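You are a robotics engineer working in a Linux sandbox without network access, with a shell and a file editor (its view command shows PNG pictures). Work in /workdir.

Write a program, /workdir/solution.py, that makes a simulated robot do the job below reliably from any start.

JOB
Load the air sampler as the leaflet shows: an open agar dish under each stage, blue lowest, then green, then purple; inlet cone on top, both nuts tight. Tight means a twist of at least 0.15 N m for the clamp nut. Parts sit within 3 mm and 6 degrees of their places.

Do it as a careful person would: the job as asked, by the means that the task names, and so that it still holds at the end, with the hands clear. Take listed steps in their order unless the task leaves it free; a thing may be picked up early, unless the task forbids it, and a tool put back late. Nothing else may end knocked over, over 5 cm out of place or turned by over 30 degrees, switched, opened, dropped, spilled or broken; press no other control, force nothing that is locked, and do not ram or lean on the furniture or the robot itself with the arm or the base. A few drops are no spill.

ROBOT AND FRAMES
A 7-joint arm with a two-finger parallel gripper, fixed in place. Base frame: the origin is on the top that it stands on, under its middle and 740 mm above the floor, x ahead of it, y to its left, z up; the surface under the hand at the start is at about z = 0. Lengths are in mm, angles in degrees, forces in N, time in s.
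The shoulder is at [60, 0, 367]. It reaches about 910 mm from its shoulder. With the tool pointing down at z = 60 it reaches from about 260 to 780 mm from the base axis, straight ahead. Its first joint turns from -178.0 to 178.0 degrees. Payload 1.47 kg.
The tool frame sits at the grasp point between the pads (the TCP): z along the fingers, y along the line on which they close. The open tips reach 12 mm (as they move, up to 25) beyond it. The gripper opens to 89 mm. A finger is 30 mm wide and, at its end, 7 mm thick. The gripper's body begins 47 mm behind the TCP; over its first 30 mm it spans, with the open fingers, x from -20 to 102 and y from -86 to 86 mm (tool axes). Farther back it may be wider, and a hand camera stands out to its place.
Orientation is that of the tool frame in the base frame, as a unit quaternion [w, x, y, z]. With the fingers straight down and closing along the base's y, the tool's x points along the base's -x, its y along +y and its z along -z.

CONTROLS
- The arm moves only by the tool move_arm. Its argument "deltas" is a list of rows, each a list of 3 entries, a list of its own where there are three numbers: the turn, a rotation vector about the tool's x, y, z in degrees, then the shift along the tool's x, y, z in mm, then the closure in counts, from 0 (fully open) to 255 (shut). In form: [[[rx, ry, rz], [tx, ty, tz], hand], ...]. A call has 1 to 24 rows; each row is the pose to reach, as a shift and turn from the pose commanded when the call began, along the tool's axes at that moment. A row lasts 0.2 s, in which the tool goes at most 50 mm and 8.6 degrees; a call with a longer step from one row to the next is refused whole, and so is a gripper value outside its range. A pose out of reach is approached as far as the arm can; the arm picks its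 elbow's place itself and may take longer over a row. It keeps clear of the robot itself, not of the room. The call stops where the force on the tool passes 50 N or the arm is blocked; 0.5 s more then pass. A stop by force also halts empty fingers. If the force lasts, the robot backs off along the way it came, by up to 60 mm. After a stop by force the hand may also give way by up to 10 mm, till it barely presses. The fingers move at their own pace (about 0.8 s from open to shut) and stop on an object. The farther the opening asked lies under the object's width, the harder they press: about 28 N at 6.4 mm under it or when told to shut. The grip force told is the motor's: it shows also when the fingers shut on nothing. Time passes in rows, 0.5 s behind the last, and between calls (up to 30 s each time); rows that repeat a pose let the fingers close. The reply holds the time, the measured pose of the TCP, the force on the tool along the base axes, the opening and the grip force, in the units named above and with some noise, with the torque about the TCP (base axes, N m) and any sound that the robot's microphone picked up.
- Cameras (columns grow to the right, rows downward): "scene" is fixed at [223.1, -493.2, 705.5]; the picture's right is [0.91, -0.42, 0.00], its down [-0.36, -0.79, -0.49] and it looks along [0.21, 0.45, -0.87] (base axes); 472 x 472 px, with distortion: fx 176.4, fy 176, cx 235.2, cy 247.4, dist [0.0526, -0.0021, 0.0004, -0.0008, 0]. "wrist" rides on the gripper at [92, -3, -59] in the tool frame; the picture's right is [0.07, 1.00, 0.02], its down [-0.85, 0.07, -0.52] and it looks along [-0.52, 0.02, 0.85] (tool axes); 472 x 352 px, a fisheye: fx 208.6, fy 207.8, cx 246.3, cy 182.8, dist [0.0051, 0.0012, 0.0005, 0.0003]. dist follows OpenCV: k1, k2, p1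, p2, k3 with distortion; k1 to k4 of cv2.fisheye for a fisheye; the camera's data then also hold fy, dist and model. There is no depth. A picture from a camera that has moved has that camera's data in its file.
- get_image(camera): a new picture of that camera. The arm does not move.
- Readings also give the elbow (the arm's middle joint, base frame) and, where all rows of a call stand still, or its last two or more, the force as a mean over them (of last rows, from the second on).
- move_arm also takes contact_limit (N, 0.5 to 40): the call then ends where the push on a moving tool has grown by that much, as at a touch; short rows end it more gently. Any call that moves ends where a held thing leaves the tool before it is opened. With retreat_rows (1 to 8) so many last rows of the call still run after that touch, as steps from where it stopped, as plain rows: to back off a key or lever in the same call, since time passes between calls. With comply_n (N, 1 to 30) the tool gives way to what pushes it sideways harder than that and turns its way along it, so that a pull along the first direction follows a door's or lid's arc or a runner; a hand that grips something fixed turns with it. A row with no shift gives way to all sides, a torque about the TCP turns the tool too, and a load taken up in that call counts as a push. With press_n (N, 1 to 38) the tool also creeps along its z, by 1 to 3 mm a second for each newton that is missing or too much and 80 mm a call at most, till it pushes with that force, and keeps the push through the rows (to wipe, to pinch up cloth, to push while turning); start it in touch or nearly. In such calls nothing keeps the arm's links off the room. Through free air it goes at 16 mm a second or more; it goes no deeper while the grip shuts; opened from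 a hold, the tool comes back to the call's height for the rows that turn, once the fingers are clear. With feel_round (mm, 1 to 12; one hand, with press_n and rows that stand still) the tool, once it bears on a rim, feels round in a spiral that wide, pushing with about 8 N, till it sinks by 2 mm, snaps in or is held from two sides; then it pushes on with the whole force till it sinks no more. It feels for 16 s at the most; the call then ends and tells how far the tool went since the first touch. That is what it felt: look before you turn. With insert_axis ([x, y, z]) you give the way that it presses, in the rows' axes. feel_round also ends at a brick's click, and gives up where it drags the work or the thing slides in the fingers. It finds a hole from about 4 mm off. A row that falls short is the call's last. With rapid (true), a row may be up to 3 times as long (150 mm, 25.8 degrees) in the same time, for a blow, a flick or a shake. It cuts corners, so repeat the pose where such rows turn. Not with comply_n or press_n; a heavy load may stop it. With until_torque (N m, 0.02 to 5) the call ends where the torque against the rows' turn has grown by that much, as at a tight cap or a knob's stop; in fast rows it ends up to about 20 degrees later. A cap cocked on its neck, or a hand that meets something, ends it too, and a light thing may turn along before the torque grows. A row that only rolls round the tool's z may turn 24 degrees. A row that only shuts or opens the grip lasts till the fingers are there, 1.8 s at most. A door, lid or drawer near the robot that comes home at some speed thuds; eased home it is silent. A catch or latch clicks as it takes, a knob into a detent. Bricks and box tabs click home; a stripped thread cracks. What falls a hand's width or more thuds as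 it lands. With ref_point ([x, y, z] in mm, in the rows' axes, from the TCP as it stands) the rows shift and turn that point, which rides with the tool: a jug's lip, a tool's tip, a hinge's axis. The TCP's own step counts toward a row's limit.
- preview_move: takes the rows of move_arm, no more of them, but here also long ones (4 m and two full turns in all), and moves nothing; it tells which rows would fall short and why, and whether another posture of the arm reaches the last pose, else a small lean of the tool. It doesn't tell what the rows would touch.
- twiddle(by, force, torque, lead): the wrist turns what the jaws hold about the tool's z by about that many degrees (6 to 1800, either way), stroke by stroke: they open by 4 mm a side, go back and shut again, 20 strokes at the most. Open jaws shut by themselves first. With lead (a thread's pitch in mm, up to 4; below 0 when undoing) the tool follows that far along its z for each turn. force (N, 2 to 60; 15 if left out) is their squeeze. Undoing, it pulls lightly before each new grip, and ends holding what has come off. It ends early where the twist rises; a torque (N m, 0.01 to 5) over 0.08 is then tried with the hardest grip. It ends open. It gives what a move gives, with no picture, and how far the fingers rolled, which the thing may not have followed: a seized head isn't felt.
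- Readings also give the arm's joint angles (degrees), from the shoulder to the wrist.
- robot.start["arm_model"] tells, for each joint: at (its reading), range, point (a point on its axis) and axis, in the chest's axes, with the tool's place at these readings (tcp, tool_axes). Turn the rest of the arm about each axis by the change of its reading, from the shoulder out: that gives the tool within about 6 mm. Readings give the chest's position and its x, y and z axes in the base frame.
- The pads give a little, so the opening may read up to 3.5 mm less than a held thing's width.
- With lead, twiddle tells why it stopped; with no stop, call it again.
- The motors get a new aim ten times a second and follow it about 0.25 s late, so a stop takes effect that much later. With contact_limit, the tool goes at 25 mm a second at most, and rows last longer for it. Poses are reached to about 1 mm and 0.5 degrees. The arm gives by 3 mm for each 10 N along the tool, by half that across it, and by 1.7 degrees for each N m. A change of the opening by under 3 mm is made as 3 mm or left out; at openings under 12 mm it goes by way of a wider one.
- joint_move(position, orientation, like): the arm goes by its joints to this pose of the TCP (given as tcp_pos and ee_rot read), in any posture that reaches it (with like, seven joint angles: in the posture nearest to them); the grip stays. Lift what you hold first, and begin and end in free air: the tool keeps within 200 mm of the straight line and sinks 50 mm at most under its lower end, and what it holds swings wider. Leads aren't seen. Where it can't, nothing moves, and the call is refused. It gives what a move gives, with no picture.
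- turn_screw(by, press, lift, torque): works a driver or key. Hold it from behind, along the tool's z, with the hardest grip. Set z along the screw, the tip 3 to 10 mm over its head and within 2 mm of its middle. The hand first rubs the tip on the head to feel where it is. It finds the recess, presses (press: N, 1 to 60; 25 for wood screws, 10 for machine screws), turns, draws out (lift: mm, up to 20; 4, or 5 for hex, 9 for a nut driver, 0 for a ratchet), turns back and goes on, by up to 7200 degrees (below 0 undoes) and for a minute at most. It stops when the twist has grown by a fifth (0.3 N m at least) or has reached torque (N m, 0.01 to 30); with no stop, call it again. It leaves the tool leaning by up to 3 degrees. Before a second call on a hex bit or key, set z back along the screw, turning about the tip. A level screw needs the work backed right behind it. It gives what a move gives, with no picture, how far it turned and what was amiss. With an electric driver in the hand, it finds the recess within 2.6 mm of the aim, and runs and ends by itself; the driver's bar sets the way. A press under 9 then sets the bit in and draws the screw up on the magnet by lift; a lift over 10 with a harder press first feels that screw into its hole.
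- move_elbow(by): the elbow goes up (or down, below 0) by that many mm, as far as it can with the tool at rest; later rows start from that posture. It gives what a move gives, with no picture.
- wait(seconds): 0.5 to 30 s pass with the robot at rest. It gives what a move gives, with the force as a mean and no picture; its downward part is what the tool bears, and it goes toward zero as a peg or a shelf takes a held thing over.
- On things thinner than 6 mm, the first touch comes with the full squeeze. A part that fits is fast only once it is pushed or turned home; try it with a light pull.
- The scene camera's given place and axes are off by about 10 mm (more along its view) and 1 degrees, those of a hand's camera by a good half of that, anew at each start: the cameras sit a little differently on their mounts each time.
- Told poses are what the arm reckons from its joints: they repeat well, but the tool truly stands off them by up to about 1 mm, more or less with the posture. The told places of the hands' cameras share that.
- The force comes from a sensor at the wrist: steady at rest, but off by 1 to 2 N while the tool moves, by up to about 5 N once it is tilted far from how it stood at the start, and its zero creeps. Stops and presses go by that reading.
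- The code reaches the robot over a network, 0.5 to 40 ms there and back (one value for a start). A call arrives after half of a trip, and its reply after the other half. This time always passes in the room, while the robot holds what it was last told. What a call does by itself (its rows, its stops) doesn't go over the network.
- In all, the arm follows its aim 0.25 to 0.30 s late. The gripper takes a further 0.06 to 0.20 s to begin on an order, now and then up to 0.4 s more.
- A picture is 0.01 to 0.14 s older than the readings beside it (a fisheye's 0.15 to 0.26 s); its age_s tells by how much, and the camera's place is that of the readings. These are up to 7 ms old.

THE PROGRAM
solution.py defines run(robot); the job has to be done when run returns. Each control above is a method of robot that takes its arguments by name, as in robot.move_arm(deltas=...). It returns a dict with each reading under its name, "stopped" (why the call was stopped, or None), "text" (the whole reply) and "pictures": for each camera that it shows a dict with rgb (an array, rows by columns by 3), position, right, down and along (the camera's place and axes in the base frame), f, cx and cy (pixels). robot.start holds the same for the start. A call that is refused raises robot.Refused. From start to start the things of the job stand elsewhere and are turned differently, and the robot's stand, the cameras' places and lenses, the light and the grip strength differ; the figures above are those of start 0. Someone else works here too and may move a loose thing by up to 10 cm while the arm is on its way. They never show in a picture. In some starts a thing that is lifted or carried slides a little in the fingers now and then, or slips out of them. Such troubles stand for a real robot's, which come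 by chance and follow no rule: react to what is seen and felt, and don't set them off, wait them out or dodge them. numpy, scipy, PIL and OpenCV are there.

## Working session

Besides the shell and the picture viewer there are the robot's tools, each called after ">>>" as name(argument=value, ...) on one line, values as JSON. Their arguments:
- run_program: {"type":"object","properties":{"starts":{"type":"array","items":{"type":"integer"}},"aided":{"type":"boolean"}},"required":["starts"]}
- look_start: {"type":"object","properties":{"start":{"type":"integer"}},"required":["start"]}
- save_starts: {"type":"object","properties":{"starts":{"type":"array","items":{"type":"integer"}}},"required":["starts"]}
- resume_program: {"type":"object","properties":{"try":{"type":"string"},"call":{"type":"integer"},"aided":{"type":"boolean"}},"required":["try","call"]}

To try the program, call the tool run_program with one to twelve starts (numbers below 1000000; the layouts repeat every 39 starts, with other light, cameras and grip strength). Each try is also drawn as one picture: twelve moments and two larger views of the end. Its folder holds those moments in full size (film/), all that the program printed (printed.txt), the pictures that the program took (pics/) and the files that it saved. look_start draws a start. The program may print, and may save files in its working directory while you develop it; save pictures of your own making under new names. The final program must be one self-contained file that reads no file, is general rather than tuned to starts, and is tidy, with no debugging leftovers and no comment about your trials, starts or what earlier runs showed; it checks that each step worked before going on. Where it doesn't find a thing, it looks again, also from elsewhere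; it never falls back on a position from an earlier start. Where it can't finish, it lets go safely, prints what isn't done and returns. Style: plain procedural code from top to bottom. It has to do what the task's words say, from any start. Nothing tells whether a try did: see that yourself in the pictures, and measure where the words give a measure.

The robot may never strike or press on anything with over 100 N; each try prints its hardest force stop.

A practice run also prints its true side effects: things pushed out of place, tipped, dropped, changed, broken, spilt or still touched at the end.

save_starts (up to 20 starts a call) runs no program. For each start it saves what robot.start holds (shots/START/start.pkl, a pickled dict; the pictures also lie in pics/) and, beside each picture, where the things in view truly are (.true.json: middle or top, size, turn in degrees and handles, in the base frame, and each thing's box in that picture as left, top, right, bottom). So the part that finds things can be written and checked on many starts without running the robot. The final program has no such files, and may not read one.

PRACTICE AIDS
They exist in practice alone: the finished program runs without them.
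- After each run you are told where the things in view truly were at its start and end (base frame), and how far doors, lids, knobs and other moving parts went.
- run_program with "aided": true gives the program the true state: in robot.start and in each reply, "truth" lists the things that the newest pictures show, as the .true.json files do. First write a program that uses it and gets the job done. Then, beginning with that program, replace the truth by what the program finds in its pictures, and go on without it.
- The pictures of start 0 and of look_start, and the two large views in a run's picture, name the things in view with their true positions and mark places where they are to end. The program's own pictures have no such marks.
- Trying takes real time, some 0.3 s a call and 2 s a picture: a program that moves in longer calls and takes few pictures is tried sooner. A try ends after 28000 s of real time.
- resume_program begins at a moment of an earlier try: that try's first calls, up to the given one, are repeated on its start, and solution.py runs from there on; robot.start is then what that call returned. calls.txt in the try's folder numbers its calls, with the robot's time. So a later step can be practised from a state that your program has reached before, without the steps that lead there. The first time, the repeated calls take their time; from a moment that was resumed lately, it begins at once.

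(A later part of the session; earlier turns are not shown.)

```bash
cd /workdir && cat > src/00_head.py <<'E'
"""Load the air sampler: a dish under each of three stages, the inlet cone on top, both nuts tight.

Lengths are in mm and angles in degrees. A pose is a 4 x 4 matrix in the base frame. A part's own frame
sits under its middle, with x along its ears (for the pump, along the line of its rods).
"""
import cv2
import numpy as np
from scipy.optimize import least_squares
from scipy.sparse.csgraph import shortest_path
from scipy.spatial.transform import Rotation

SHOULDER = np.array([60.0, 0.0, 367.0])
UPPER_ARM = np.array([52.5, 0.0, 293.0])
FOREARM = np.array([-77.5, 0.0, 342.5])
HAND = np.array([-76.0, 0.0, 246.8])
JOINT_LOW = np.array([-171, -112, -100, 1, -171, -91, -171])
JOINT_HIGH = np.array([171, 114, 100, 177, 171, 174, 171])

# The gripper by its opening: the closure in counts, and how far the finger tips stand beyond the TCP.
OPENINGS = [0, 25.8, 36.7, 49, 58.8, 68, 88.7]
COUNTS = [255, 180, 150, 115, 85, 60, 0]
TIPS = [24.1, 24.9, 24.4, 23, 21.2, 19.2, 12]
WIDE_OPEN = OPENINGS[-1]

# Bodies as upright blocks with round corners: x, y, bottom, top, half length, half width, corner radius.
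BLOCKS = {
    "dish": [(0, 0, 0, 13, 0, 0, 25)],
    "stage": [(0, 0, 0, 24, 0, 0, 30), (0, 0, 7, 17, 50, 0, 9.8)],
    "cone": [(0, 0, 0, 18, 0, 0, 30), (0, 0, 0, 10, 50, 0, 9.8), (0, 0, 0, 50, 0, 0, 12.5)],
    "nut": [(0, 0, 0, 17, 0, 0, 13.5)],
    "pump": [(0, 0, 0, 46, 75, 60, 0), (0, 0, 0, 62, 0, 0, 30), (50, 0, 0, 156, 0, 0, 3), (-50, 0, 0, 156, 0, 0, 3)],
    "leaflet": [(100, 0, 0, 11 * k, 100 - 6.2 * k + 6, 212, 0) for k in range(1, 26)] + [(400, 0, 0, 1500, 200, 2000, 0)],
    "robot": [(0, 42, 67, 100, 140, 174, 0), (0, 0, -20, 67, 0, 0, 116), (60, 0, 100, 430, 0, 0, 66),
              (-100, 175, 100, 1200, 0, 0, 45)],
}
LEAFLET_TOP = np.array([150.0, 0.0, 267.0])

# How a part is held: its width, the height of the finger tips above its foot, the height of the wall above them.
GRIPS = {"dish": (50, 5.5, 7.5), "stage": (60, 5, 19), "cone": (25, 28, 22), "nut": (27, 8, 9)}
SHAPES = {"blue": "stage", "green": "stage", "purple": "stage"}

rig = {}
things = []
E
cat > src/10_geometry.py <<'E'


# ---------------------------------------------------------------- geometry

def turn(axis, degrees):
    """Rotation matrices about x, y or z, one for each angle given."""
    a = np.radians(np.asarray(degrees, float))
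    i, j, k = {"x": (1, 2, 0), "y": (2, 0, 1), "z": (0, 1, 2)}[axis]
    m = np.zeros(a.shape + (3, 3))
    m[..., i, i] = m[..., j, j] = np.cos(a)
    m[..., j, i], m[..., i, j], m[..., k, k] = np.sin(a), -np.sin(a), 1
    return m


def wrap(degrees):
    return (degrees + 180) % 360 - 180


def length(vectors):
    return np.linalg.norm(vectors, axis=-1)


def heading(vector):
    return np.degrees(np.arctan2(vector[1], vector[0]))


def frame(position=(0, 0, 0), rotation=np.eye(3)):
    pose = np.eye(4)
    pose[:3, :3], pose[:3, 3] = rotation, position
    return pose


def upright(x, y, z, yaw=0):
    return frame((x, y, z), turn("z", yaw))


def nudge(change):
    """The pose given by a shift and a rotation vector."""
    return frame(change[:3], cv2.Rodrigues(np.radians(change[3:6]))[0])


def moved(pose, shift):
    return frame(shift) @ pose


def placed(pose, points):
    return points @ pose[:3, :3].T + pose[:3, 3]


def lean(pose):
    return np.degrees(np.arccos(min(1, abs(pose[2, 2]))))


def tool_down(yaw, pitch=0):
    """Fingers down with the camera looking along yaw; pitch swings the fingers that way."""
    return turn("z", yaw) @ turn("y", 180 - pitch)


def over_table(bearing, radius, height, roll=0, pitch=0):
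    """A tool pose in polar terms round the first joint, with the camera on the outer side at roll 0."""
    x, y, _ = SHOULDER + turn("z", bearing)[:, 0] * radius
    return frame((x, y, height), tool_down(bearing + 180 - roll, pitch))


def shape(thing):
    return SHAPES.get(thing["kind"], thing["kind"])


# ---------------------------------------------------------------- the arm's postures and clearances

def arm_at(joints):
    """Elbow, wrist, TCP and tool axes for joint angles (one set or many)."""
    axes = [np.eye(3)]
    for i, axis in enumerate("zyzyzyz"):
        axes.append(axes[-1] @ turn(axis, joints[..., i] + 180 * (i == 6)))
    elbow = SHOULDER + axes[3] @ UPPER_ARM
    wrist = elbow + axes[4] @ FOREARM
    return elbow, wrist, wrist + axes[6] @ HAND, axes[7]


def postures(tool):
    """Joint angles that reach a tool pose, sampled over the last joint, the most natural first."""
    q7 = np.arange(-170.0, 171.0, 2)
    hand = tool[:3, :3] @ turn("z", 180 - q7)
    span = np.einsum("nij,ni->nj", hand, tool[:3, 3] - hand @ HAND - SHOULDER)
    a, b = length(UPPER_ARM), length(FOREARM)
    found = []
    with np.errstate(invalid="ignore"):
        q4 = np.degrees(np.arccos((length(span) ** 2 - a * a - b * b) / (2 * a * b)) + np.arccos(UPPER_ARM @ FOREARM / (a * b)))
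        flat = turn("y", -q4) @ UPPER_ARM + FOREARM
        side = np.arcsin(-span[:, 1] / flat[:, 0])
        for q5 in (side, np.pi - side):
            q6 = np.degrees(np.arctan2(flat[:, 0] * np.cos(q5), flat[:, 2]) - np.arctan2(span[:, 0], span[:, 2]))
            m = hand @ turn("y", -q6) @ turn("z", -np.degrees(q5)) @ turn("y", -q4)
            for s in (1, -1):
                shoulder = np.arctan2(s * m[:, 1, 2], s * m[:, 0, 2]), s * np.arccos(m[:, 2, 2]), np.arctan2(s * m[:, 2, 1], -s * m[:, 2, 0])
                found.append(wrap(np.column_stack([*np.degrees(shoulder), q4, np.degrees(q5), q6, q7])))
    q = np.vstack(found)
    q = q[((q > JOINT_LOW) & (q < JOINT_HIGH)).all(1)]
    return q[np.argsort(awkwardness(q))]


def awkwardness(joints):
    """How far a posture is from one with the elbow up, the wrist straight and all joints well within range."""
    near_limit = np.maximum(0, 20 - np.minimum(joints - JOINT_LOW, JOINT_HIGH - joints)).sum(-1)
    return np.abs(joints[..., 2]) + 0.6 * np.abs(joints[..., 4]) + 0.1 * np.abs(joints[..., 6]) + near_limit


def finger_tip(opening):
    return np.interp(opening, OPENINGS, TIPS)


def hand_balls(opening):
    """The hand with its camera as balls in the tool frame: x, y, z, radius."""
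    tip, y = finger_tip(opening), opening / 2
    ky, kz = (np.interp(opening, [0, 26, 59, 89], knuckle) for knuckle in ([42, 54, 68, 76], [-50, -53, -62, -74]))
    side = [(x, y + 3.5, tip - z, 4.5) for x in (-11.5, 0, 11.5) for z in (4, 11)]
    side += [(x, y + 6.5, tip - z, 8) for x in (-9, 0, 9) for z in (21, 33)]
    side += [(-5, y + 7, tip - 45, 13), (5, y + 7, tip - 45, 13), (0, (y + 9 + ky) / 2, (tip - 45 + kz) / 2, 13), (0, ky, kz, 12)]
    side += [(0, 34, -66, 24), (0, 11, -66, 24), (0, 24, -100, 33), (0, 12, -140, 41)]
    middle = [(0, 0, z, 42) for z in (-180, -215, -250)]
    middle += [(-45, 0, -97, 22), (-45, 0, -118, 22), (92, 0, -88, 27), (60, 0, -112, 11)]
    return np.vstack([side, np.array(side) * [1, -1, 1, 1], middle])


def blocks(bodies):
    """The blocks of some things, as arrays of poses and sizes."""
    rows = [(body["pose"] @ upright(x, y, (low + high) / 2), (a, b, (high - low) / 2, r))
            for body in bodies for x, y, low, high, a, b, r in BLOCKS[shape(body)]]
    return np.array([pose for pose, _ in rows]), np.array([size for _, size in rows])


def obstacles(*left_out):
    """The blocks of the robot's stand and of all known things but those left out and the one in the hand."""
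    others = [t for t in things if not any(t is other for other in (*left_out, rig["held"]))]
    return blocks([{"kind": "robot", "pose": frame()}] + others)


def gaps(points, radii, solid):
    """For each ball, its distance from the nearest block."""
    poses, sizes = solid
    local = np.abs(np.einsum("...i,nij->...nj", points, poses[:, :3, :3]) - np.einsum("ni,nij->nj", poses[:, :3, 3], poses[:, :3, :3]))
    beyond = local - sizes[:, :3]
    sideways = length(np.maximum(beyond[..., :2], 0)) + np.minimum(beyond[..., :2].max(-1), 0) - sizes[:, 3]
    outside = np.hypot(np.maximum(sideways, 0), np.maximum(beyond[..., 2], 0))
    return (outside + np.minimum(np.maximum(sideways, beyond[..., 2]), 0)).min(-1) - radii


def sweep_gap(tools, balls, solid):
    """The least clearance of balls that ride with the tool along straight lines between poses of one orientation."""
    ends = np.array([tool[:3, 3] for tool in tools])
    path = np.vstack([ends[:1]] + [np.linspace(a, b, 2 + int(length(b - a) / 12))[1:] for a, b in zip(ends, ends[1:])])
    return gaps(path[:, None] + balls[:, :3] @ tools[0][:3, :3].T, balls[:, 3], solid).min()


def part_balls(thing, in_hand):
    """A held part as points on its rims, in the tool frame."""
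    c, s = turn("z", np.arange(0, 360, 30))[:, :2, 0].T
    rims = [np.column_stack([r * c + a * np.sign(c), r * s, 0 * c + z])
            for _, _, low, high, a, _, r in BLOCKS[shape(thing)] for z in (low, high)]
    points = placed(in_hand, np.vstack(rims))
    return np.column_stack([points, np.zeros(len(points))])


def arm_gaps(joints, balls, solid):
    """For each posture, the least clearance of hand, load and forearm from the things and the table."""
    elbow, wrist, tcp, axes = arm_at(joints)
    forearm = np.linspace(elbow, wrist, 5, axis=1)
    points = np.concatenate([tcp[:, None] + balls[:, :3] @ axes.transpose(0, 2, 1), forearm], axis=1)
    radii = np.r_[balls[:, 3], 65, 55, 50, 45, 45]
    return np.minimum(gaps(points, radii, solid), points[..., 2] - radii - rig["table"]).min(1)


def waypoints(start, goal):
    """Postures worth passing through between two others: lifted, drawn in, or part of the way round."""
    ends = []
    for joints in (start, goal):
        _, _, tcp, axes = arm_at(joints)
        bearing = heading(tcp - SHOULDER)
        ends.append([bearing, length((tcp - SHOULDER)[:2]), tcp[2], np.clip(wrap(bearing - heading(axes[:, 0])), -160, 160)])
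    tools = [moved(frame(*arm_at(joints)[2:]), (0, 0, up)) for joints in (start, goal) for up in (60, 140)]
    for bearing, radius, _, roll in np.linspace(*ends, 5):
        tools += [over_table(bearing, r, z, roll) for r in (np.clip(radius, 290, 600), 290) for z in (140, 260, 360)]
    return [found[0] for found in map(postures, tools) if len(found)]


def plan_route(start, goal, balls, barred):
    """The shortest clear chain of postures from start to goal that uses no barred hop, or None."""
    solid = obstacles()
    nodes = np.array([start, goal] + waypoints(start, goal))
    room = arm_gaps(nodes, balls, solid)
    keep = (room > 35) | (np.arange(len(nodes)) < 2)
    nodes, room = nodes[keep], room[keep]
    tcp = arm_at(nodes)[2]
    swing = np.abs(nodes[:, None] - nodes).max(-1)
    cost = 80 + length(tcp[:, None] - tcp) + swing
    for a, b in barred:
        cost[np.ix_(np.abs(nodes - a).max(1) < 8, np.abs(nodes - b).max(1) < 8)] = np.inf
    while True:
        total, before = shortest_path(cost, indices=0, return_predecessors=True)
        if np.isinf(total[1]):
            return None
        route = [1]
        while route[0]:
            route.insert(0, before[route[0]])
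        for i, j in zip(route, route[1:]):
            way = np.linspace(nodes[i], nodes[j], 3 + int(swing[i, j] / 2.5))
            along = arm_at(way)[2]
            needed = np.minimum(room[i] + 0.1 * length(along - tcp[i]), room[j] + 0.1 * length(along - tcp[j])) - 3
            if (arm_gaps(way, balls, solid) < np.minimum(needed, 28)).any():
                cost[i, j] = np.inf
                break
        else:
            return nodes[route]


def grasp_pose(thing, yaw, pitch):
    """The tool pose that takes a part by its round wall, with the lowest corner of the pads at the grip's height."""
    width, low, wall = GRIPS[shape(thing)]
    axes = tool_down(yaw, pitch)
    corner = axes @ [15 * np.sign(pitch), 0, finger_tip(width)]
    inset = min(15 * np.cos(np.radians(pitch)), 0.4 * wall / np.tan(np.radians(abs(pitch)))) * np.sign(pitch) if pitch else 0
    return frame(thing["pose"][:3, 3] + [0, 0, low - 2 * bool(pitch)] - turn("z", yaw)[:, 0] * inset - corner, axes)


def grasps(thing):
    """The ways to take a part, the best first: each has its poses, the opening to come with and a way out."""
    width = GRIPS[shape(thing)][0]
    around, itself = obstacles(thing), blocks([thing])
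    ears = heading(thing["pose"][:3, 0]) if shape(thing) in ("stage", "cone") else 0
    found = []
    for pitch in (0, 20, -20, 35, -35, -50):
        for twist in range(-180, 180, 10):
            askew = abs(wrap(2 * twist)) / 2 * (shape(thing) == "stage")
            if askew > 50 or pitch and any(way["cost"] < 150 for way in found):
                continue
            tool = grasp_pose(thing, ears + twist, pitch)
            hover = tool @ frame((0, 0, -75))
            openings = [opening for opening in (width + 16, width + 9) if sweep_gap([tool], hand_balls(opening), itself) > 1.5]
            if not openings or (placed(tool, hand_balls(width)[:, :3])[:, 2] - 1.3 * hand_balls(width)[:, 3]).min() < rig["table"] + 0.5:
                continue
            room, opening = max((min(sweep_gap([hover, tool], hand_balls(o), around), 16), o) for o in openings)
            low, high = postures(tool), postures(hover)
            if room < 1.5 or not len(low) or not len(high):
                continue
            strain = np.abs(high[:, None] - low).max(-1) + awkwardness(low) + awkwardness(high)[:, None]
            strain = strain.min(1)[:12] + 20 * np.maximum(0, 8 - arm_gaps(high[:12], hand_balls(opening), around))
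            load = np.vstack([hand_balls(width), part_balls(thing, np.linalg.inv(tool) @ thing["pose"])])
            back = -turn("z", ears + twist)[:, 0] * np.sign(pitch) * 90
            exits = [[moved(tool, (0, 0, 75))], [hover], [moved(tool, s) for s in ((0, 0, 12), back + (0, 0, 12), back + (0, 0, 75))]]
            exits = [way for way in exits if sweep_gap([tool] + way, load, around) > min(room, 4) - 2.5 and len(postures(way[-1]))]
            if exits:
                cost = strain.min() / 2 + 300 / (room + 1) + 2 * askew + (150 + abs(pitch)) * bool(pitch) + 150 * (askew > 20)
                found.append({"cost": cost, "tool": tool, "hover": hover, "joints": high[strain.argmin()], "opening": opening,
                              "exit": exits[0], "twist": twist, "pitch": pitch, "direct": not pitch and askew <= 20, "room": room})
    return sorted(found, key=lambda way: way["cost"])
E
cat > src/20_motion.py <<'E'


# ---------------------------------------------------------------- moving

def call(control, **arguments):
    """Use one of the robot's controls and keep its readings."""
    rig["reading"] = getattr(rig["robot"], control)(**arguments)
    return rig["reading"]


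def tool_now():
    w, x, y, z = rig["reading"]["ee_rot"]
    return frame(rig["reading"]["tcp_pos"], Rotation.from_quat([x, y, z, w]).as_matrix())


def joints_now():
    return np.array(rig["reading"]["joint angles"], float)


def row(spin=(0, 0, 0), shift=(0, 0, 0)):
    return [[float(v) for v in spin], [float(v) for v in shift], int(round(np.interp(rig["opening"], OPENINGS, COUNTS)))]


def way_to(tool):
    """The turn and the shift, in the tool's axes, that lead to a pose."""
    change = np.linalg.inv(tool_now()) @ tool
    return Rotation.from_matrix(change[:3, :3]).as_rotvec(degrees=True), change[:3, 3]


def glide(tool, step=25, **guards):
    """Go straight to a pose in rows of the given length; tell whether nothing stopped the arm."""
    while True:
        spin, shift = way_to(tool)
        count = int(max(length(shift) / step, length(spin) / 6)) + 1
        rows = [row(spin * k / count, shift * k / count) for k in range(1, count + 1)]
        if call("move_arm", deltas=rows[:24], **guards)["stopped"]:
            return False
        if count <= 24:
            return True


def set_jaws(opening):
    """Drive the jaws to an opening with the arm at rest, and give the opening reached."""
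    rig["opening"] = opening
    return call("move_arm", deltas=[row()] * 3)["opening"]


def in_reach(tools):
    """Whether the arm can pass straight through these poses from where it is."""
    return "fall short" not in rig["robot"].preview_move(deltas=[row(*way_to(tool)) for tool in tools])["text"]


def hop(joints):
    """Go by the joints to a posture, in parts short enough to follow the planned line; tell whether it went."""
    parts = 1 + int(np.abs(joints - joints_now())[:6].max() / 70)
    for like in np.linspace(joints_now(), joints, parts + 1)[1:]:
        _, _, tcp, axes = arm_at(like)
        try:
            reply = call("joint_move", position=tcp.tolist(), like=like.tolist(),
                         orientation=np.roll(Rotation.from_matrix(axes).as_quat(), 1).tolist())
        except rig["robot"].Refused:
            return False
        if reply["stopped"]:
            return False
    return True


def travel(goal):
    """Go to a posture by a route that clears everything known; tell whether the arm got there."""
    barred = []
    for _ in range(5):
        balls = hand_balls(rig["reading"]["opening"])
        if rig["held"]:
            balls = np.vstack([balls, part_balls(rig["held"], rig["in hand"])])
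        route = plan_route(joints_now(), goal, balls, barred)
        if route is None:
            return False
        for a, b in zip(route, route[1:]):
            if not hop(b):
                barred.append((a, b))
                break
        else:
            return True
    return False
E
cat > dev/build.sh <<'E'
#!/bin/bash
# usage: build.sh [extra files appended]
cd /workdir; cat src/[0-9]*.py "$@" > solution.py
E
chmod +x dev/build.sh
cat > dev/truth.py <<'E'
NAMES={'blood agar dish':'dish','fine sieve stage':'blue','medium sieve stage':'green','coarse sieve stage':'purple','inlet cone':'cone','clamp nut':'nut','sampler pump':'pump','leaflet':'leaflet'}
def true_thing(t):
    k=NAMES.get(t['name'])
    if not k: return None
    P=upright(*t['centre'][:2],t['foot_top_z'][0],t['yaw'])
    if k=='leaflet':
        P=P@upright(0,0,0,90)
        if P[:2,0]@P[:2,3]<0: P=P@upright(0,0,0,180)
        P=P@frame((-96,0,0))
    return dict(kind=k,pose=P,tilt=t['tilt'])
def merge_truth(lst,into):
    for t in lst:
        t=true_thing(t)
        if t and not any(o['kind']==t['kind'] and length(o['pose'][:3,3]-t['pose'][:3,3])<4 for o in into): into.append(t)
E
cat > dev/p1.py <<'E'
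import glob,json,time
for f in sorted(glob.glob('/workdir/src/[0-2]*.py'))+['/workdir/dev/truth.py']: exec(compile(open(f).read(),f,'exec'))
np.set_printoptions(suppress=True,precision=1,linewidth=170)
for s in range(39):
    things.clear()
    for c in('scene','wrist'): merge_truth(json.load(open(f'/workdir/shots/{s}/pics/000_{c}.true.json'))['things'],things)
    rig.update(held=None,table=things[0]['pose'][2,3])
    for t in things:
        if t['kind'] in('pump','leaflet'): continue
        t0=time.time(); G=grasps(t); dt=time.time()-t0
        if not G: print(s,t['kind'],t['pose'][:3,3],'NONE'); continue
        g=G[0]
        t0=time.time(); r=plan_route(postures(over_table(0,340,330))[0],g['joints'],hand_balls(g['opening']),[]); dr=time.time()-t0
        if g['cost']>70 or r is None: print(s,t['kind'],t['pose'][:3,3],round(heading(t['pose'][:3,0])),len(G),{k:np.round(g[k],1).tolist() for k in('cost','twist','pitch','opening','room')},g['joints'].round(),len(g['exit']),round(dt,2),None if r is None else len(r),round(dr,2))
E
python3 dev/p1.py
```

```text
0 blue [ 153. -168.    0.] 15 38 {'cost': 248.2, 'twist': -180, 'pitch': 35, 'opening': 69, 'room': 13.9} [-35.   8.   6. 158. -34.  46. -12.] 1 2.32 2 0.04
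1 purple [174.  -5.  -7.] -59 12 {'cost': 271.3, 'twist': -160, 'pitch': 35, 'opening': 69, 'room': 14.9} [-23.   8.  -1. 161.  13.  46.   4.] 1 1.23 2 0.04
2 green [ -99. -200.   -9.] 165 34 {'cost': 286.1, 'twist': -10, 'pitch': 35, 'opening': 69, 'room': 12.4} [-97.   9.   1. 160. -59.  40. -16.] 1 2.05 2 0.06
4 purple [218. -43.   0.] 118 44 {'cost': 204.0, 'twist': 10, 'pitch': 0, 'opening': 69, 'room': 10.3} [-91.  83.  85. 173.  86. -83. -46.] 1 2.43 None 0.92
5 blue [ 216. -115.   -6.] -142 57 {'cost': 154.3, 'twist': -180, 'pitch': 0, 'opening': 76, 'room': 13.6} [-56.  10.  25. 155. 166. -17. -56.] 1 1.32 2 0.04
5 purple [188.  65.  -6.] -172 44 {'cost': 219.7, 'twist': 0, 'pitch': 35, 'opening': 76, 'room': 16} [ 12.  12.   5. 154.   5.  49.   4.] 1 1.14 2 0.03
6 nut [141.  37.  -2.] 160 5 {'cost': 279.6, 'twist': 170, 'pitch': 35, 'opening': 36, 'room': 4.3} [-10.   2.  12. 166.   9.  47.   4.] 1 0.93 3 0.06
7 purple [201. 138.  -9.] -116 20 {'cost': 237.9, 'twist': 0, 'pitch': 35, 'opening': 69, 'room': 6.7} [ 53.  19.   1. 143.  -8.  53.  -4.] 1 1.49 3 0.09
10 green [131. 192.  -3.] 109 4 {'cost': 329.1, 'twist': -20, 'pitch': -50, 'opening': 76, 'room': 7.9} [ 94.  35. -13. 124.   0.  71. 170.] 1 0.42 2 0.03
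11 blue [ 177. -125.   -4.] -89 23 {'cost': 237.3, 'twist': -180, 'pitch': 35, 'opening': 76, 'room': 8.8} [-69.  13.   2. 152.  16.  49.   8.] 1 0.79 2 0.03
11 green [231.  96.  -4.] 56 18 {'cost': 144.7, 'twist': -180, 'pitch': 0, 'opening': 76, 'room': 16} [ 82. -35. -81. 177. -77.  36.  20.] 1 0.33 2 0.03
12 nut [154. 153.  -4.] 131 29 {'cost': 227.9, 'twist': -170, 'pitch': 35, 'opening': 36, 'room': 16} [ 32.  11.   4. 153.  18.  50.  10.] 1 2.43 2 0.04
14 green [211. -57.  -7.] 167 53 {'cost': 183.2, 'twist': 0, 'pitch': 0, 'opening': 76, 'room': 9.5} [ 55.  80. -83. 174. -84. -79.  74.] 1 2.39 None 0.88
15 dish [227. 144.  -9.] 115 27 {'cost': 93.7, 'twist': -160, 'pitch': 0, 'opening': 66, 'room': 16} [  7. -10.  46. 177.  36.  13.  -2.] 1 0.9 2 0.04
15 blue [ 186. -105.   -9.] 131 39 {'cost': 213.9, 'twist': 0, 'pitch': 35, 'opening': 76, 'room': 16} [-46.  15.   1. 149.   3.  51.   2.] 1 2.06 2 0.04
17 blue [ 102. -198.   -2.] -155 33 {'cost': 214.7, 'twist': -160, 'pitch': 0, 'opening': 69, 'room': 4.0} [-126.  -25.   72.  177.   66.   26.   16.] 1 1.8 2 0.06
17 nut [198. 266.  -2.] -30 31 {'cost': 72.9, 'twist': -120, 'pitch': 0, 'opening': 43, 'room': 16} [112.   0. -50. 164.   1.  16.   2.] 1 0.96 2 0.05
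18 purple [  53. -212.   -6.] 178 47 {'cost': 225.1, 'twist': -20, 'pitch': 0, 'opening': 69, 'room': 2.5} [-50. -14. -60. 177. -50.  16. -38.] 1 2.3 2 0.04
18 nut [775. 143.  -6.] 126 69 {'cost': 195.6, 'twist': -170, 'pitch': -20, 'opening': 43, 'room': 16} [12. 51. -0. 88. -0. 21.  2.] 1 3.29 2 0.04
19 purple [ 150. -128.   -2.] -76 31 {'cost': 217.6, 'twist': -180, 'pitch': 35, 'opening': 76, 'room': 16} [-67.  13.   1. 151.   7.  51.   4.] 3 2.03 2 0.05
20 dish [283.  35.  -8.] -43 36 {'cost': 77.0, 'twist': -170, 'pitch': 0, 'opening': 66, 'room': 16} [ 33.  -9. -32. 177. -24.  12.  14.] 1 0.54 2 0.03
20 blue [  62. -202.   -8.] -167 32 {'cost': 261.8, 'twist': -170, 'pitch': 35, 'opening': 69, 'room': 11.9} [-119.   13.    0.  154.   30.   46.   12.] 1 0.79 2 0.03
21 blue [ 166. -120.   -7.] -67 33 {'cost': 217.5, 'twist': -180, 'pitch': 35, 'opening': 76, 'room': 16} [-61.  14.   3. 150.   6.  50.   4.] 1 1.8 2 0.04
22 green [419. -64.   0.] -92 43 {'cost': 277.8, 'twist': -160, 'pitch': 20, 'opening': 69, 'room': 6.4} [-24.  19.   3. 136.  22.  41.  32.] 1 2.3 2 0.05
24 green [ 190. -125.   -8.] -153 32 {'cost': 178.3, 'twist': -180, 'pitch': 0, 'opening': 69, 'room': 5.9} [-58.   8.  18. 157. 170. -15. -58.] 1 2.1 2 0.08
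25 green [189. -71.  -8.] -68 19 {'cost': 254.8, 'twist': -170, 'pitch': 35, 'opening': 69, 'room': 8.9} [-42.  12.  -2. 154.  11.  48.   4.] 1 1.54 2 0.04
26 green [240. -51.  -2.] 84 92 {'cost': 154.2, 'twist': -180, 'pitch': 0, 'opening': 69, 'room': 16} [   1.    8.  -21.  156. -171.  -17.   68.] 1 4.0 2 0.07
27 blue [ 215. -101.   -7.] -75 45 {'cost': 217.7, 'twist': -160, 'pitch': 0, 'opening': 69, 'room': 7.6} [ -49.    9.   20.  156.  169.  -16. -144.] 1 2.26 2 0.07
27 green [253. 118.  -7.] 7 18 {'cost': 74.1, 'twist': -180, 'pitch': 0, 'opening': 76, 'room': 16} [ 11.  -8.  27. 177.  20.  11.  12.] 1 0.67 2 0.04
28 purple [220.  29.  -2.] -90 47 {'cost': 284.0, 'twist': -10, 'pitch': 35, 'opening': 69, 'room': 6.8} [ 43.   7.   1. 161. -29.  45. -10.] 1 1.95 3 0.09
30 blue [ 185. -118.  -10.] -132 29 {'cost': 269.2, 'twist': 0, 'pitch': 35, 'opening': 69, 'room': 12.9} [  1.   6.  -4. 166. -43.  40. -10.] 1 1.55 2 0.04
30 purple [107. 207. -10.] -139 14 {'cost': 284.4, 'twist': -180, 'pitch': -50, 'opening': 76, 'room': 9.4} [  34.   37.   23.  126.    0.   68. -162.] 1 1.06 3 0.59
31 nut [169.  90.  -7.] 155 29 {'cost': 226.3, 'twist': -140, 'pitch': 35, 'opening': 36, 'room': 8.5} [ 39.  11.   0. 154.  -0.  50.   0.] 1 1.04 3 0.04
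32 blue [ 138. -278.   -1.] -177 22 {'cost': 79.3, 'twist': 0, 'pitch': 0, 'opening': 76, 'room': 16} [-28.   0. -46. 166.   1.  14. -78.] 1 0.66 2 0.04
32 purple [236. -33.  -1.] -89 80 {'cost': 161.6, 'twist': 0, 'pitch': 0, 'opening': 69, 'room': 13.3} [  10.    6.  -24.  158. -171.  -17.   66.] 1 2.84 None 0.97
33 purple [277. -42.  -1.] -112 22 {'cost': 107.5, 'twist': -180, 'pitch': 0, 'opening': 76, 'room': 16} [-46. -13.  49. 177.  39.  16.  76.] 1 0.32 2 0.02
34 nut [219. 142.  -4.] 57 25 {'cost': 117.6, 'twist': -130, 'pitch': 0, 'opening': 43, 'room': 16} [ 84. -20. -62. 176. -54.  22.  26.] 1 0.36 3 0.15
35 purple [190.  16.  -6.] -36 29 {'cost': 230.3, 'twist': -180, 'pitch': 35, 'opening': 76, 'room': 16} [-19.   9.   3. 159.  15.  46.   6.] 1 1.47 2 0.03
35 nut [823. 316.  -6.] 139 18 {'cost': 222.9, 'twist': -160, 'pitch': -35, 'opening': 43, 'room': 16} [25. 63. -3. 75.  0.  7.  4.] 1 1.71 2 0.04
36 purple [210.  43.  -6.] -103 24 {'cost': 286.2, 'twist': -20, 'pitch': 20, 'opening': 76, 'room': 9.3} [ 28.  -5.   1. 171. -17.  33. -12.] 1 1.29 3 0.18
38 blue [235. -33. -10.] 62 80 {'cost': 153.0, 'twist': 0, 'pitch': 0, 'opening': 76, 'room': 16} [-24.   8.  17. 158. 171. -15. -60.] 1 1.29 2 0.03
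```

```bash
cd /workdir && sed -i 's/^JOINT_LOW = .*/JOINT_LOW = np.array([-171, -112, -70, 1, -75, -60, -171])/; s/^JOINT_HIGH = .*/JOINT_HIGH = np.array([171, 114, 70, 176, 75, 174, 171])/' src/00_head.py && cat > src/30_camera.py <<'E'


# ---------------------------------------------------------------- the wrist camera

def look():
    """Let the arm come to rest and take a picture with the wrist camera."""
    call("wait", seconds=0.5)
    return make_view(rig["robot"].get_image(camera="wrist")["pictures"]["wrist"], tool_now(), rig["reading"]["opening"])
E
cat > dev/collect.py <<'E'

import pickle
LOG=[]
def shot(tag):
    call("wait", seconds=0.5); r=rig['robot'].get_image(camera='wrist')
    LOG.append(dict(tag=tag,pic=r['pictures']['wrist'],tool=tool_now(),opening=rig['reading']['opening'],truth=r['truth'],q=joints_now()))
    return r['truth']
def retrue(tr):
    new=[]; merge_truth(tr,new)
    for n in new:
        if not any(o['kind']==n['kind'] and length(o['pose'][:3,3]-n['pose'][:3,3])<4 for o in things):
            c=[o for o in things if o['kind']==n['kind'] and not any(length(o['pose'][:3,3]-m['pose'][:3,3])<4 for m in new)]
            if c:
                o=min(c,key=lambda o:length(o['pose'][:3,3]-n['pose'][:3,3])); print('MOVED',o['kind'],o['pose'][:3,3],n['pose'][:3,3],heading(o['pose'][:3,0]),heading(n['pose'][:3,0]),'tcp',rig['reading']['tcp_pos']); o['pose']=n['pose']
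def run(robot):
    np.set_printoptions(suppress=True,precision=1,linewidth=170)
    rig.update(robot=robot,reading=robot.start,opening=WIDE_OPEN,held=None,table=-5)
    try: body(robot)
    finally: pickle.dump(LOG,open('log.pkl','wb'))
def body(robot):
    t=tool_now(); glide(moved(t,(0,0,380-t[2,3])),45)
    b=heading(t[:3,3]-SHOULDER); t=tool_now(); t[:3,3]=over_table(b,340,380)[:3,3]; glide(t,45)
    if not hop(postures(over_table(b,340,380))[0]): print('REFUSED first',joints_now())
    for b in range(105,-136,-40):
        if not hop(postures(over_table(b,340,320,0,-30))[0]): print('REFUSED survey',b)
        merge_truth(shot('survey'),things)
    rig['table']=things[0]['pose'][2,3]
    if len(things)!=11: print('SEEN',[t['kind'] for t in things])
    pump=[t for t in things if t['kind']=='pump'][0]
    st=min((t for t in things if shape(t)=='stage'),key=lambda t:abs(length(t['pose'][:2,3]-SHOULDER[:2])-370))
    for t,z,tag in((st,150,'cal'),(pump,215,'pump')):
        for k in range(4):
            q=postures(frame(t['pose'][:3,3]+[0,0,z],tool_down(heading(t['pose'][:3,0])+90*k)))
            if len(q) and arm_gaps(q[:1],hand_balls(88),obstacles())[0]>25:
                if travel(q[0]): retrue(shot(tag))
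                else: print('NOWAY',tag,q[0])
    for t in sorted(things,key=lambda t:heading(t['pose'][:3,3]-SHOULDER)):
        if t['kind'] in('pump','leaflet'): continue
        for g in grasps(t)[:6]:
            if abs(rig['opening']-g['opening'])>1: set_jaws(g['opening'])
            if not travel(g['joints']): print('NOWAY',t['kind'],t['pose'][:3,3],g['pitch'],g['joints'],g['room']); continue
            retrue(shot('hover '+t['kind']))
            if not in_reach([g['tool']]+g['exit']): print('SHORT',t['kind'],t['pose'][:3,3],g['pitch'],g['joints'],g['room'],robot.preview_move(deltas=[row(*way_to(x)) for x in [g['tool']]+g['exit']])['text'][:150]); continue
            break
        else: print('NOGRASP',t['kind'],t['pose'][:3,3])
    print('time',rig['reading']['time'])
E
dev/build.sh dev/truth.py dev/collect.py; python3 -c "import ast;ast.parse(open('solution.py').read())"
```

```text
(no output)
```

>>> run_program(starts=[0,1], aided=true)

```text
start 0: the program ran to its end; ended at 102 s after 92 calls; force stops 0; side effects: none; picture: runs/008_start0/film.png
truly, at the start (base frame, mm): blood agar dish middle [466.0, 207.0, 6.0], turned -144.0 degrees; fine sieve stage middle [153.0, -168.0, 12.0], turned 15.0 degrees; blood agar dish middle [268.0, 570.0, 6.0], turned -140.0 degrees; medium sieve stage middle [325.0, -6.0, 12.0], turned 134.0 degrees; blood agar dish middle [384.0, 365.0, 6.0], turned -75.0 degrees; coarse sieve stage middle [467.0, 19.0, 12.0], turned 33.0 degrees; inlet cone middle [319.0, -217.0, 25.0], turned 111.0 degrees; clamp nut middle [461.0, 508.0, 8.0], turned 85.0 degrees; clamp nut middle [229.0, 350.0, 8.0], turned -16.0 degrees; sampler pump middle [352.0, 216.0, 78.0], turned -108.0 degrees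; leaflet middle [614.0, 259.0, 132.0], turned -82.0 degrees
truly, at the end (base frame, mm): blood agar dish middle [466.0, 207.0, 6.0], turned -144.0 degrees; fine sieve stage middle [153.0, -168.0, 12.0], turned 15.0 degrees; blood agar dish middle [268.0, 570.0, 6.0], turned -140.0 degrees; medium sieve stage middle [325.0, -6.0, 12.0], turned 134.0 degrees; blood agar dish middle [384.0, 365.0, 6.0], turned -75.0 degrees; coarse sieve stage middle [467.0, 19.0, 12.0], turned 33.0 degrees; inlet cone middle [319.0, -217.0, 25.0], turned 111.0 degrees; clamp nut middle [461.0, 508.0, 8.0], turned 85.0 degrees; clamp nut middle [229.0, 350.0, 8.0], turned -16.0 degrees; sampler pump middle [352.0, 216.0, 78.0], turned -108.0 degrees; reagent jar cap middle [530.0, 855.0, 97.0], turned -71.0 degrees; reagent jar middle [530.0, 855.0, 51.0], turned -71.0 degrees
REFUSED survey -55
REFUSED survey -95
REFUSED survey -135
time 102.2

start 1: the program ran to its end; ended at 104 s after 96 calls; force stops 0; side effects: none; picture: runs/008_start1/film.png
truly, at the start (base frame, mm): blood agar dish middle [300.0, 347.0, -1.0], turned 119.0 degrees; fine sieve stage middle [394.0, -23.0, 5.0], turned -62.0 degrees; blood agar dish middle [85.0, 550.0, -1.0], turned 132.0 degrees; medium sieve stage middle [191.0, -289.0, 5.0], turned -118.0 degrees; blood agar dish middle [238.0, 423.0, -1.0], turned 70.0 degrees; coarse sieve stage middle [174.0, -5.0, 5.0], turned -59.0 degrees; inlet cone middle [373.0, -223.0, 18.0], turned -71.0 degrees; clamp nut middle [231.0, 548.0, 1.0], turned -67.0 degrees; clamp nut middle [331.0, 535.0, 1.0], turned -22.0 degrees; sampler pump middle [306.0, 169.0, 71.0], turned -73.0 degrees; leaflet middle [504.0, 211.0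, 125.0], turned -73.0 degrees
truly, at the end (base frame, mm): blood agar dish middle [300.0, 347.0, -1.0], turned 119.0 degrees; fine sieve stage middle [394.0, -23.0, 5.0], turned -62.0 degrees; blood agar dish middle [85.0, 550.0, -1.0], turned 132.0 degrees; medium sieve stage middle [191.0, -289.0, 5.0], turned -118.0 degrees; blood agar dish middle [238.0, 423.0, -1.0], turned 70.0 degrees; coarse sieve stage middle [174.0, -5.0, 5.0], turned -59.0 degrees; inlet cone middle [373.0, -223.0, 18.0], turned -71.0 degrees; clamp nut middle [231.0, 548.0, 1.0], turned -67.0 degrees; clamp nut middle [331.0, 535.0, 1.0], turned -22.0 degrees; sampler pump middle [306.0, 169.0, 71.0], turned -73.0 degrees
REFUSED survey -55
REFUSED survey -95
REFUSED survey -135
time 103.9
```

```bash
cd /workdir && sed -n 1,32p runs/008_start0/calls.txt | cut -c1-220; cat > dev/lib.py <<'E'
import glob,json,time,pickle,sys,os
for f in sorted(glob.glob('/workdir/src/[0-9]*.py'))+['/workdir/dev/truth.py']: exec(compile(open(f).read(),f,'exec'))
np.set_printoptions(suppress=True,precision=2,linewidth=190)
cv2.setNumThreads(1)
def mont(ims,w,out='/workdir/dev/v.png'):
    h=max(i.shape[0] for i in ims); W=max(i.shape[1] for i in ims)
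    ims=[cv2.copyMakeBorder(i,0,h-i.shape[0],0,W-i.shape[1],cv2.BORDER_CONSTANT) for i in ims]
    while len(ims)%w: ims.append(ims[0]*0)
    cv2.imwrite(out,np.vstack([np.hstack(ims[i:i+w]) for i in range(0,len(ims),w)]))
E
cd dev; python3 - <<'E'
from lib import *
rig.update(held=None,table=0)
for r,z,p in((340,320,-30),(400,320,-25),(400,320,-15),(340,320,0)):
  for b in (-15,-55,-95):
    q=postures(over_table(b,r,z,0,p))[:1]; print(r,p,b,q,arm_at(q)[0],arm_gaps(q,hand_balls(88),obstacles()))
L=pickle.load(open('../runs/008_start0/log.pkl','rb'))
mont([np.ascontiguousarray(l['pic']['rgb'][...,::-1]) for l in L[:5]+L[8:]][:20],4)
E
```

```text
1 1.2 s move_arm
2 2.1 s move_arm
3 5.7 s joint_move
4 7.4 s joint_move
5 9.1 s joint_move
6 10.1 s wait
7 10.2 s get_image
8 11.7 s joint_move
9 12.7 s wait
10 12.8 s get_image
11 14.3 s joint_move
12 15.3 s wait
13 15.4 s get_image
14 16.9 s joint_move
15 17.9 s wait
16 18.0 s get_image
17 19.0 s wait
18 19.1 s get_image
19 20.1 s wait
20 20.2 s get_image
21 21.2 s wait
22 21.3 s get_image
23 25.0 s joint_move
24 26.1 s wait
25 26.1 s get_image
26 28.6 s joint_move
27 29.7 s wait
28 29.7 s get_image
29 32.3 s joint_move
30 33.3 s wait
31 33.3 s get_image
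32 35.9 s joint_move
340 -30 -15 [[-15.   -48.41   0.   168.56   0.    29.85   0.  ]] [[-118.03   47.7   600.74]] [18.57]
340 -30 -55 [[-55.   -48.41   0.   168.56  -0.    29.85   0.  ]] [[-45.72 150.98 600.74]] [-50.64]
340 -30 -95 [[-95.   -48.41  -0.   168.56  -0.    29.85   0.  ]] [[ 76.06 183.61 600.74]] [46.99]
400 -25 -15 [[-15.   -29.07   0.   154.79   0.    29.28   0.  ]] [[-33.21  24.98 648.59]] [54.22]
400 -25 -55 [[-55.   -29.07  -0.   154.79  -0.    29.28   0.  ]] [[  4.65  79.05 648.59]] [31.98]
400 -25 -95 [[-95.   -29.07  -0.   154.79  -0.    29.28   0.  ]] [[ 68.41  96.13 648.59]] [75.96]
400 -15 -15 [[-15.   -23.36   0.   145.76   0.    42.6    0.  ]] [[ -5.68  17.6  656.8 ]] [73.5]
400 -15 -55 [[-55.   -23.36  -0.   145.76   0.    42.6    0.  ]] [[ 21.   55.7 656.8]] [59.92]
400 -15 -95 [[-95.   -23.36  -0.   145.76  -0.    42.6    0.  ]] [[ 65.93  67.74 656.8 ]] [87.58]
340 0 -15 [[-15.   -24.94   0.   142.21   0.    62.73   0.  ]] [[-13.36  19.66 654.81]] [67.87]
340 0 -55 [[-55.   -24.94  -0.   142.21   0.    62.73   0.  ]] [[ 16.44  62.21 654.81]] [52.11]
340 0 -95 [[-95.   -24.94  -0.   142.21   0.    62.73   0.  ]] [[ 66.62  75.66 654.81]] [83.99]
```

View /workdir/dev/v.png

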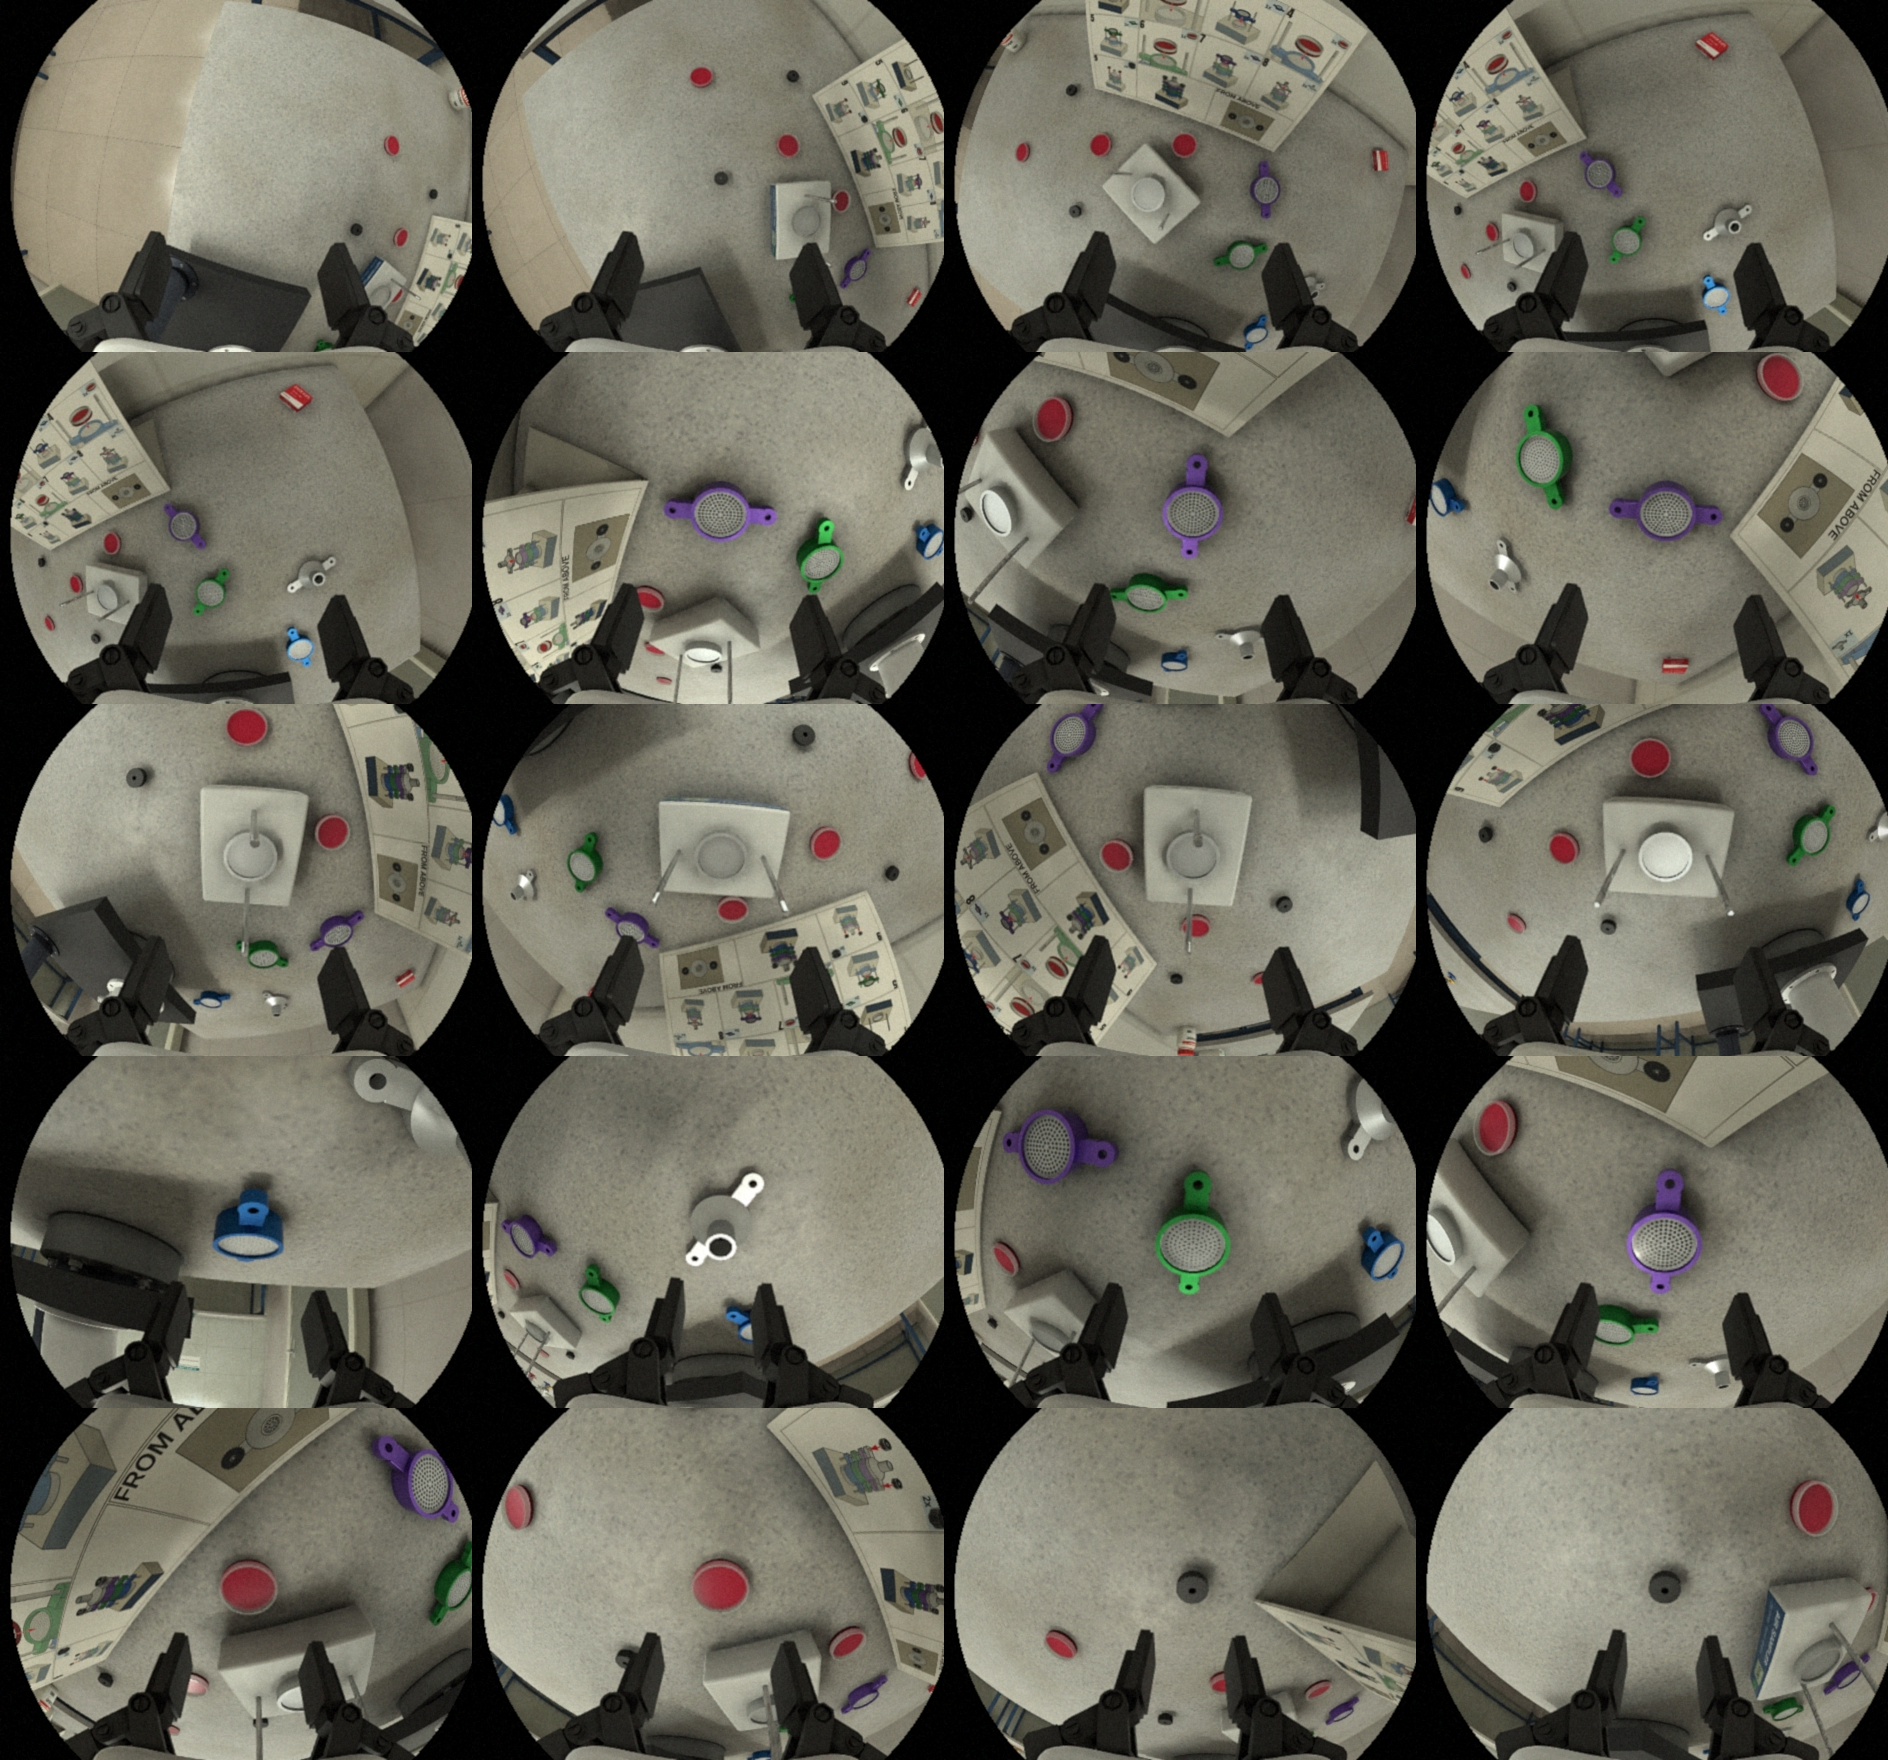

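```bash
cd /workdir && python3 - <<'E'
s=open('dev/collect.py').read()
s=s.replace("""    for b in range(105,-136,-40):
        if not hop(postures(over_table(b,340,320,0,-30))[0]): print('REFUSED survey',b)""","""    for b,r,p in [(b,340,0) for b in range(-120,81,40)]+[(b,400,-25) for b in range(80,-61,-35)]:
        if not hop(postures(over_table(b,r,330,0,p))[0]): print('REFUSED survey',b)""")
s=s.replace("    print('time',rig['reading']['time'])\n","")
open('dev/collect.py','w').write(s)
E
dev/build.sh dev/truth.py dev/collect.py; rm -rf runs/008*
```

```text
(no output)
```

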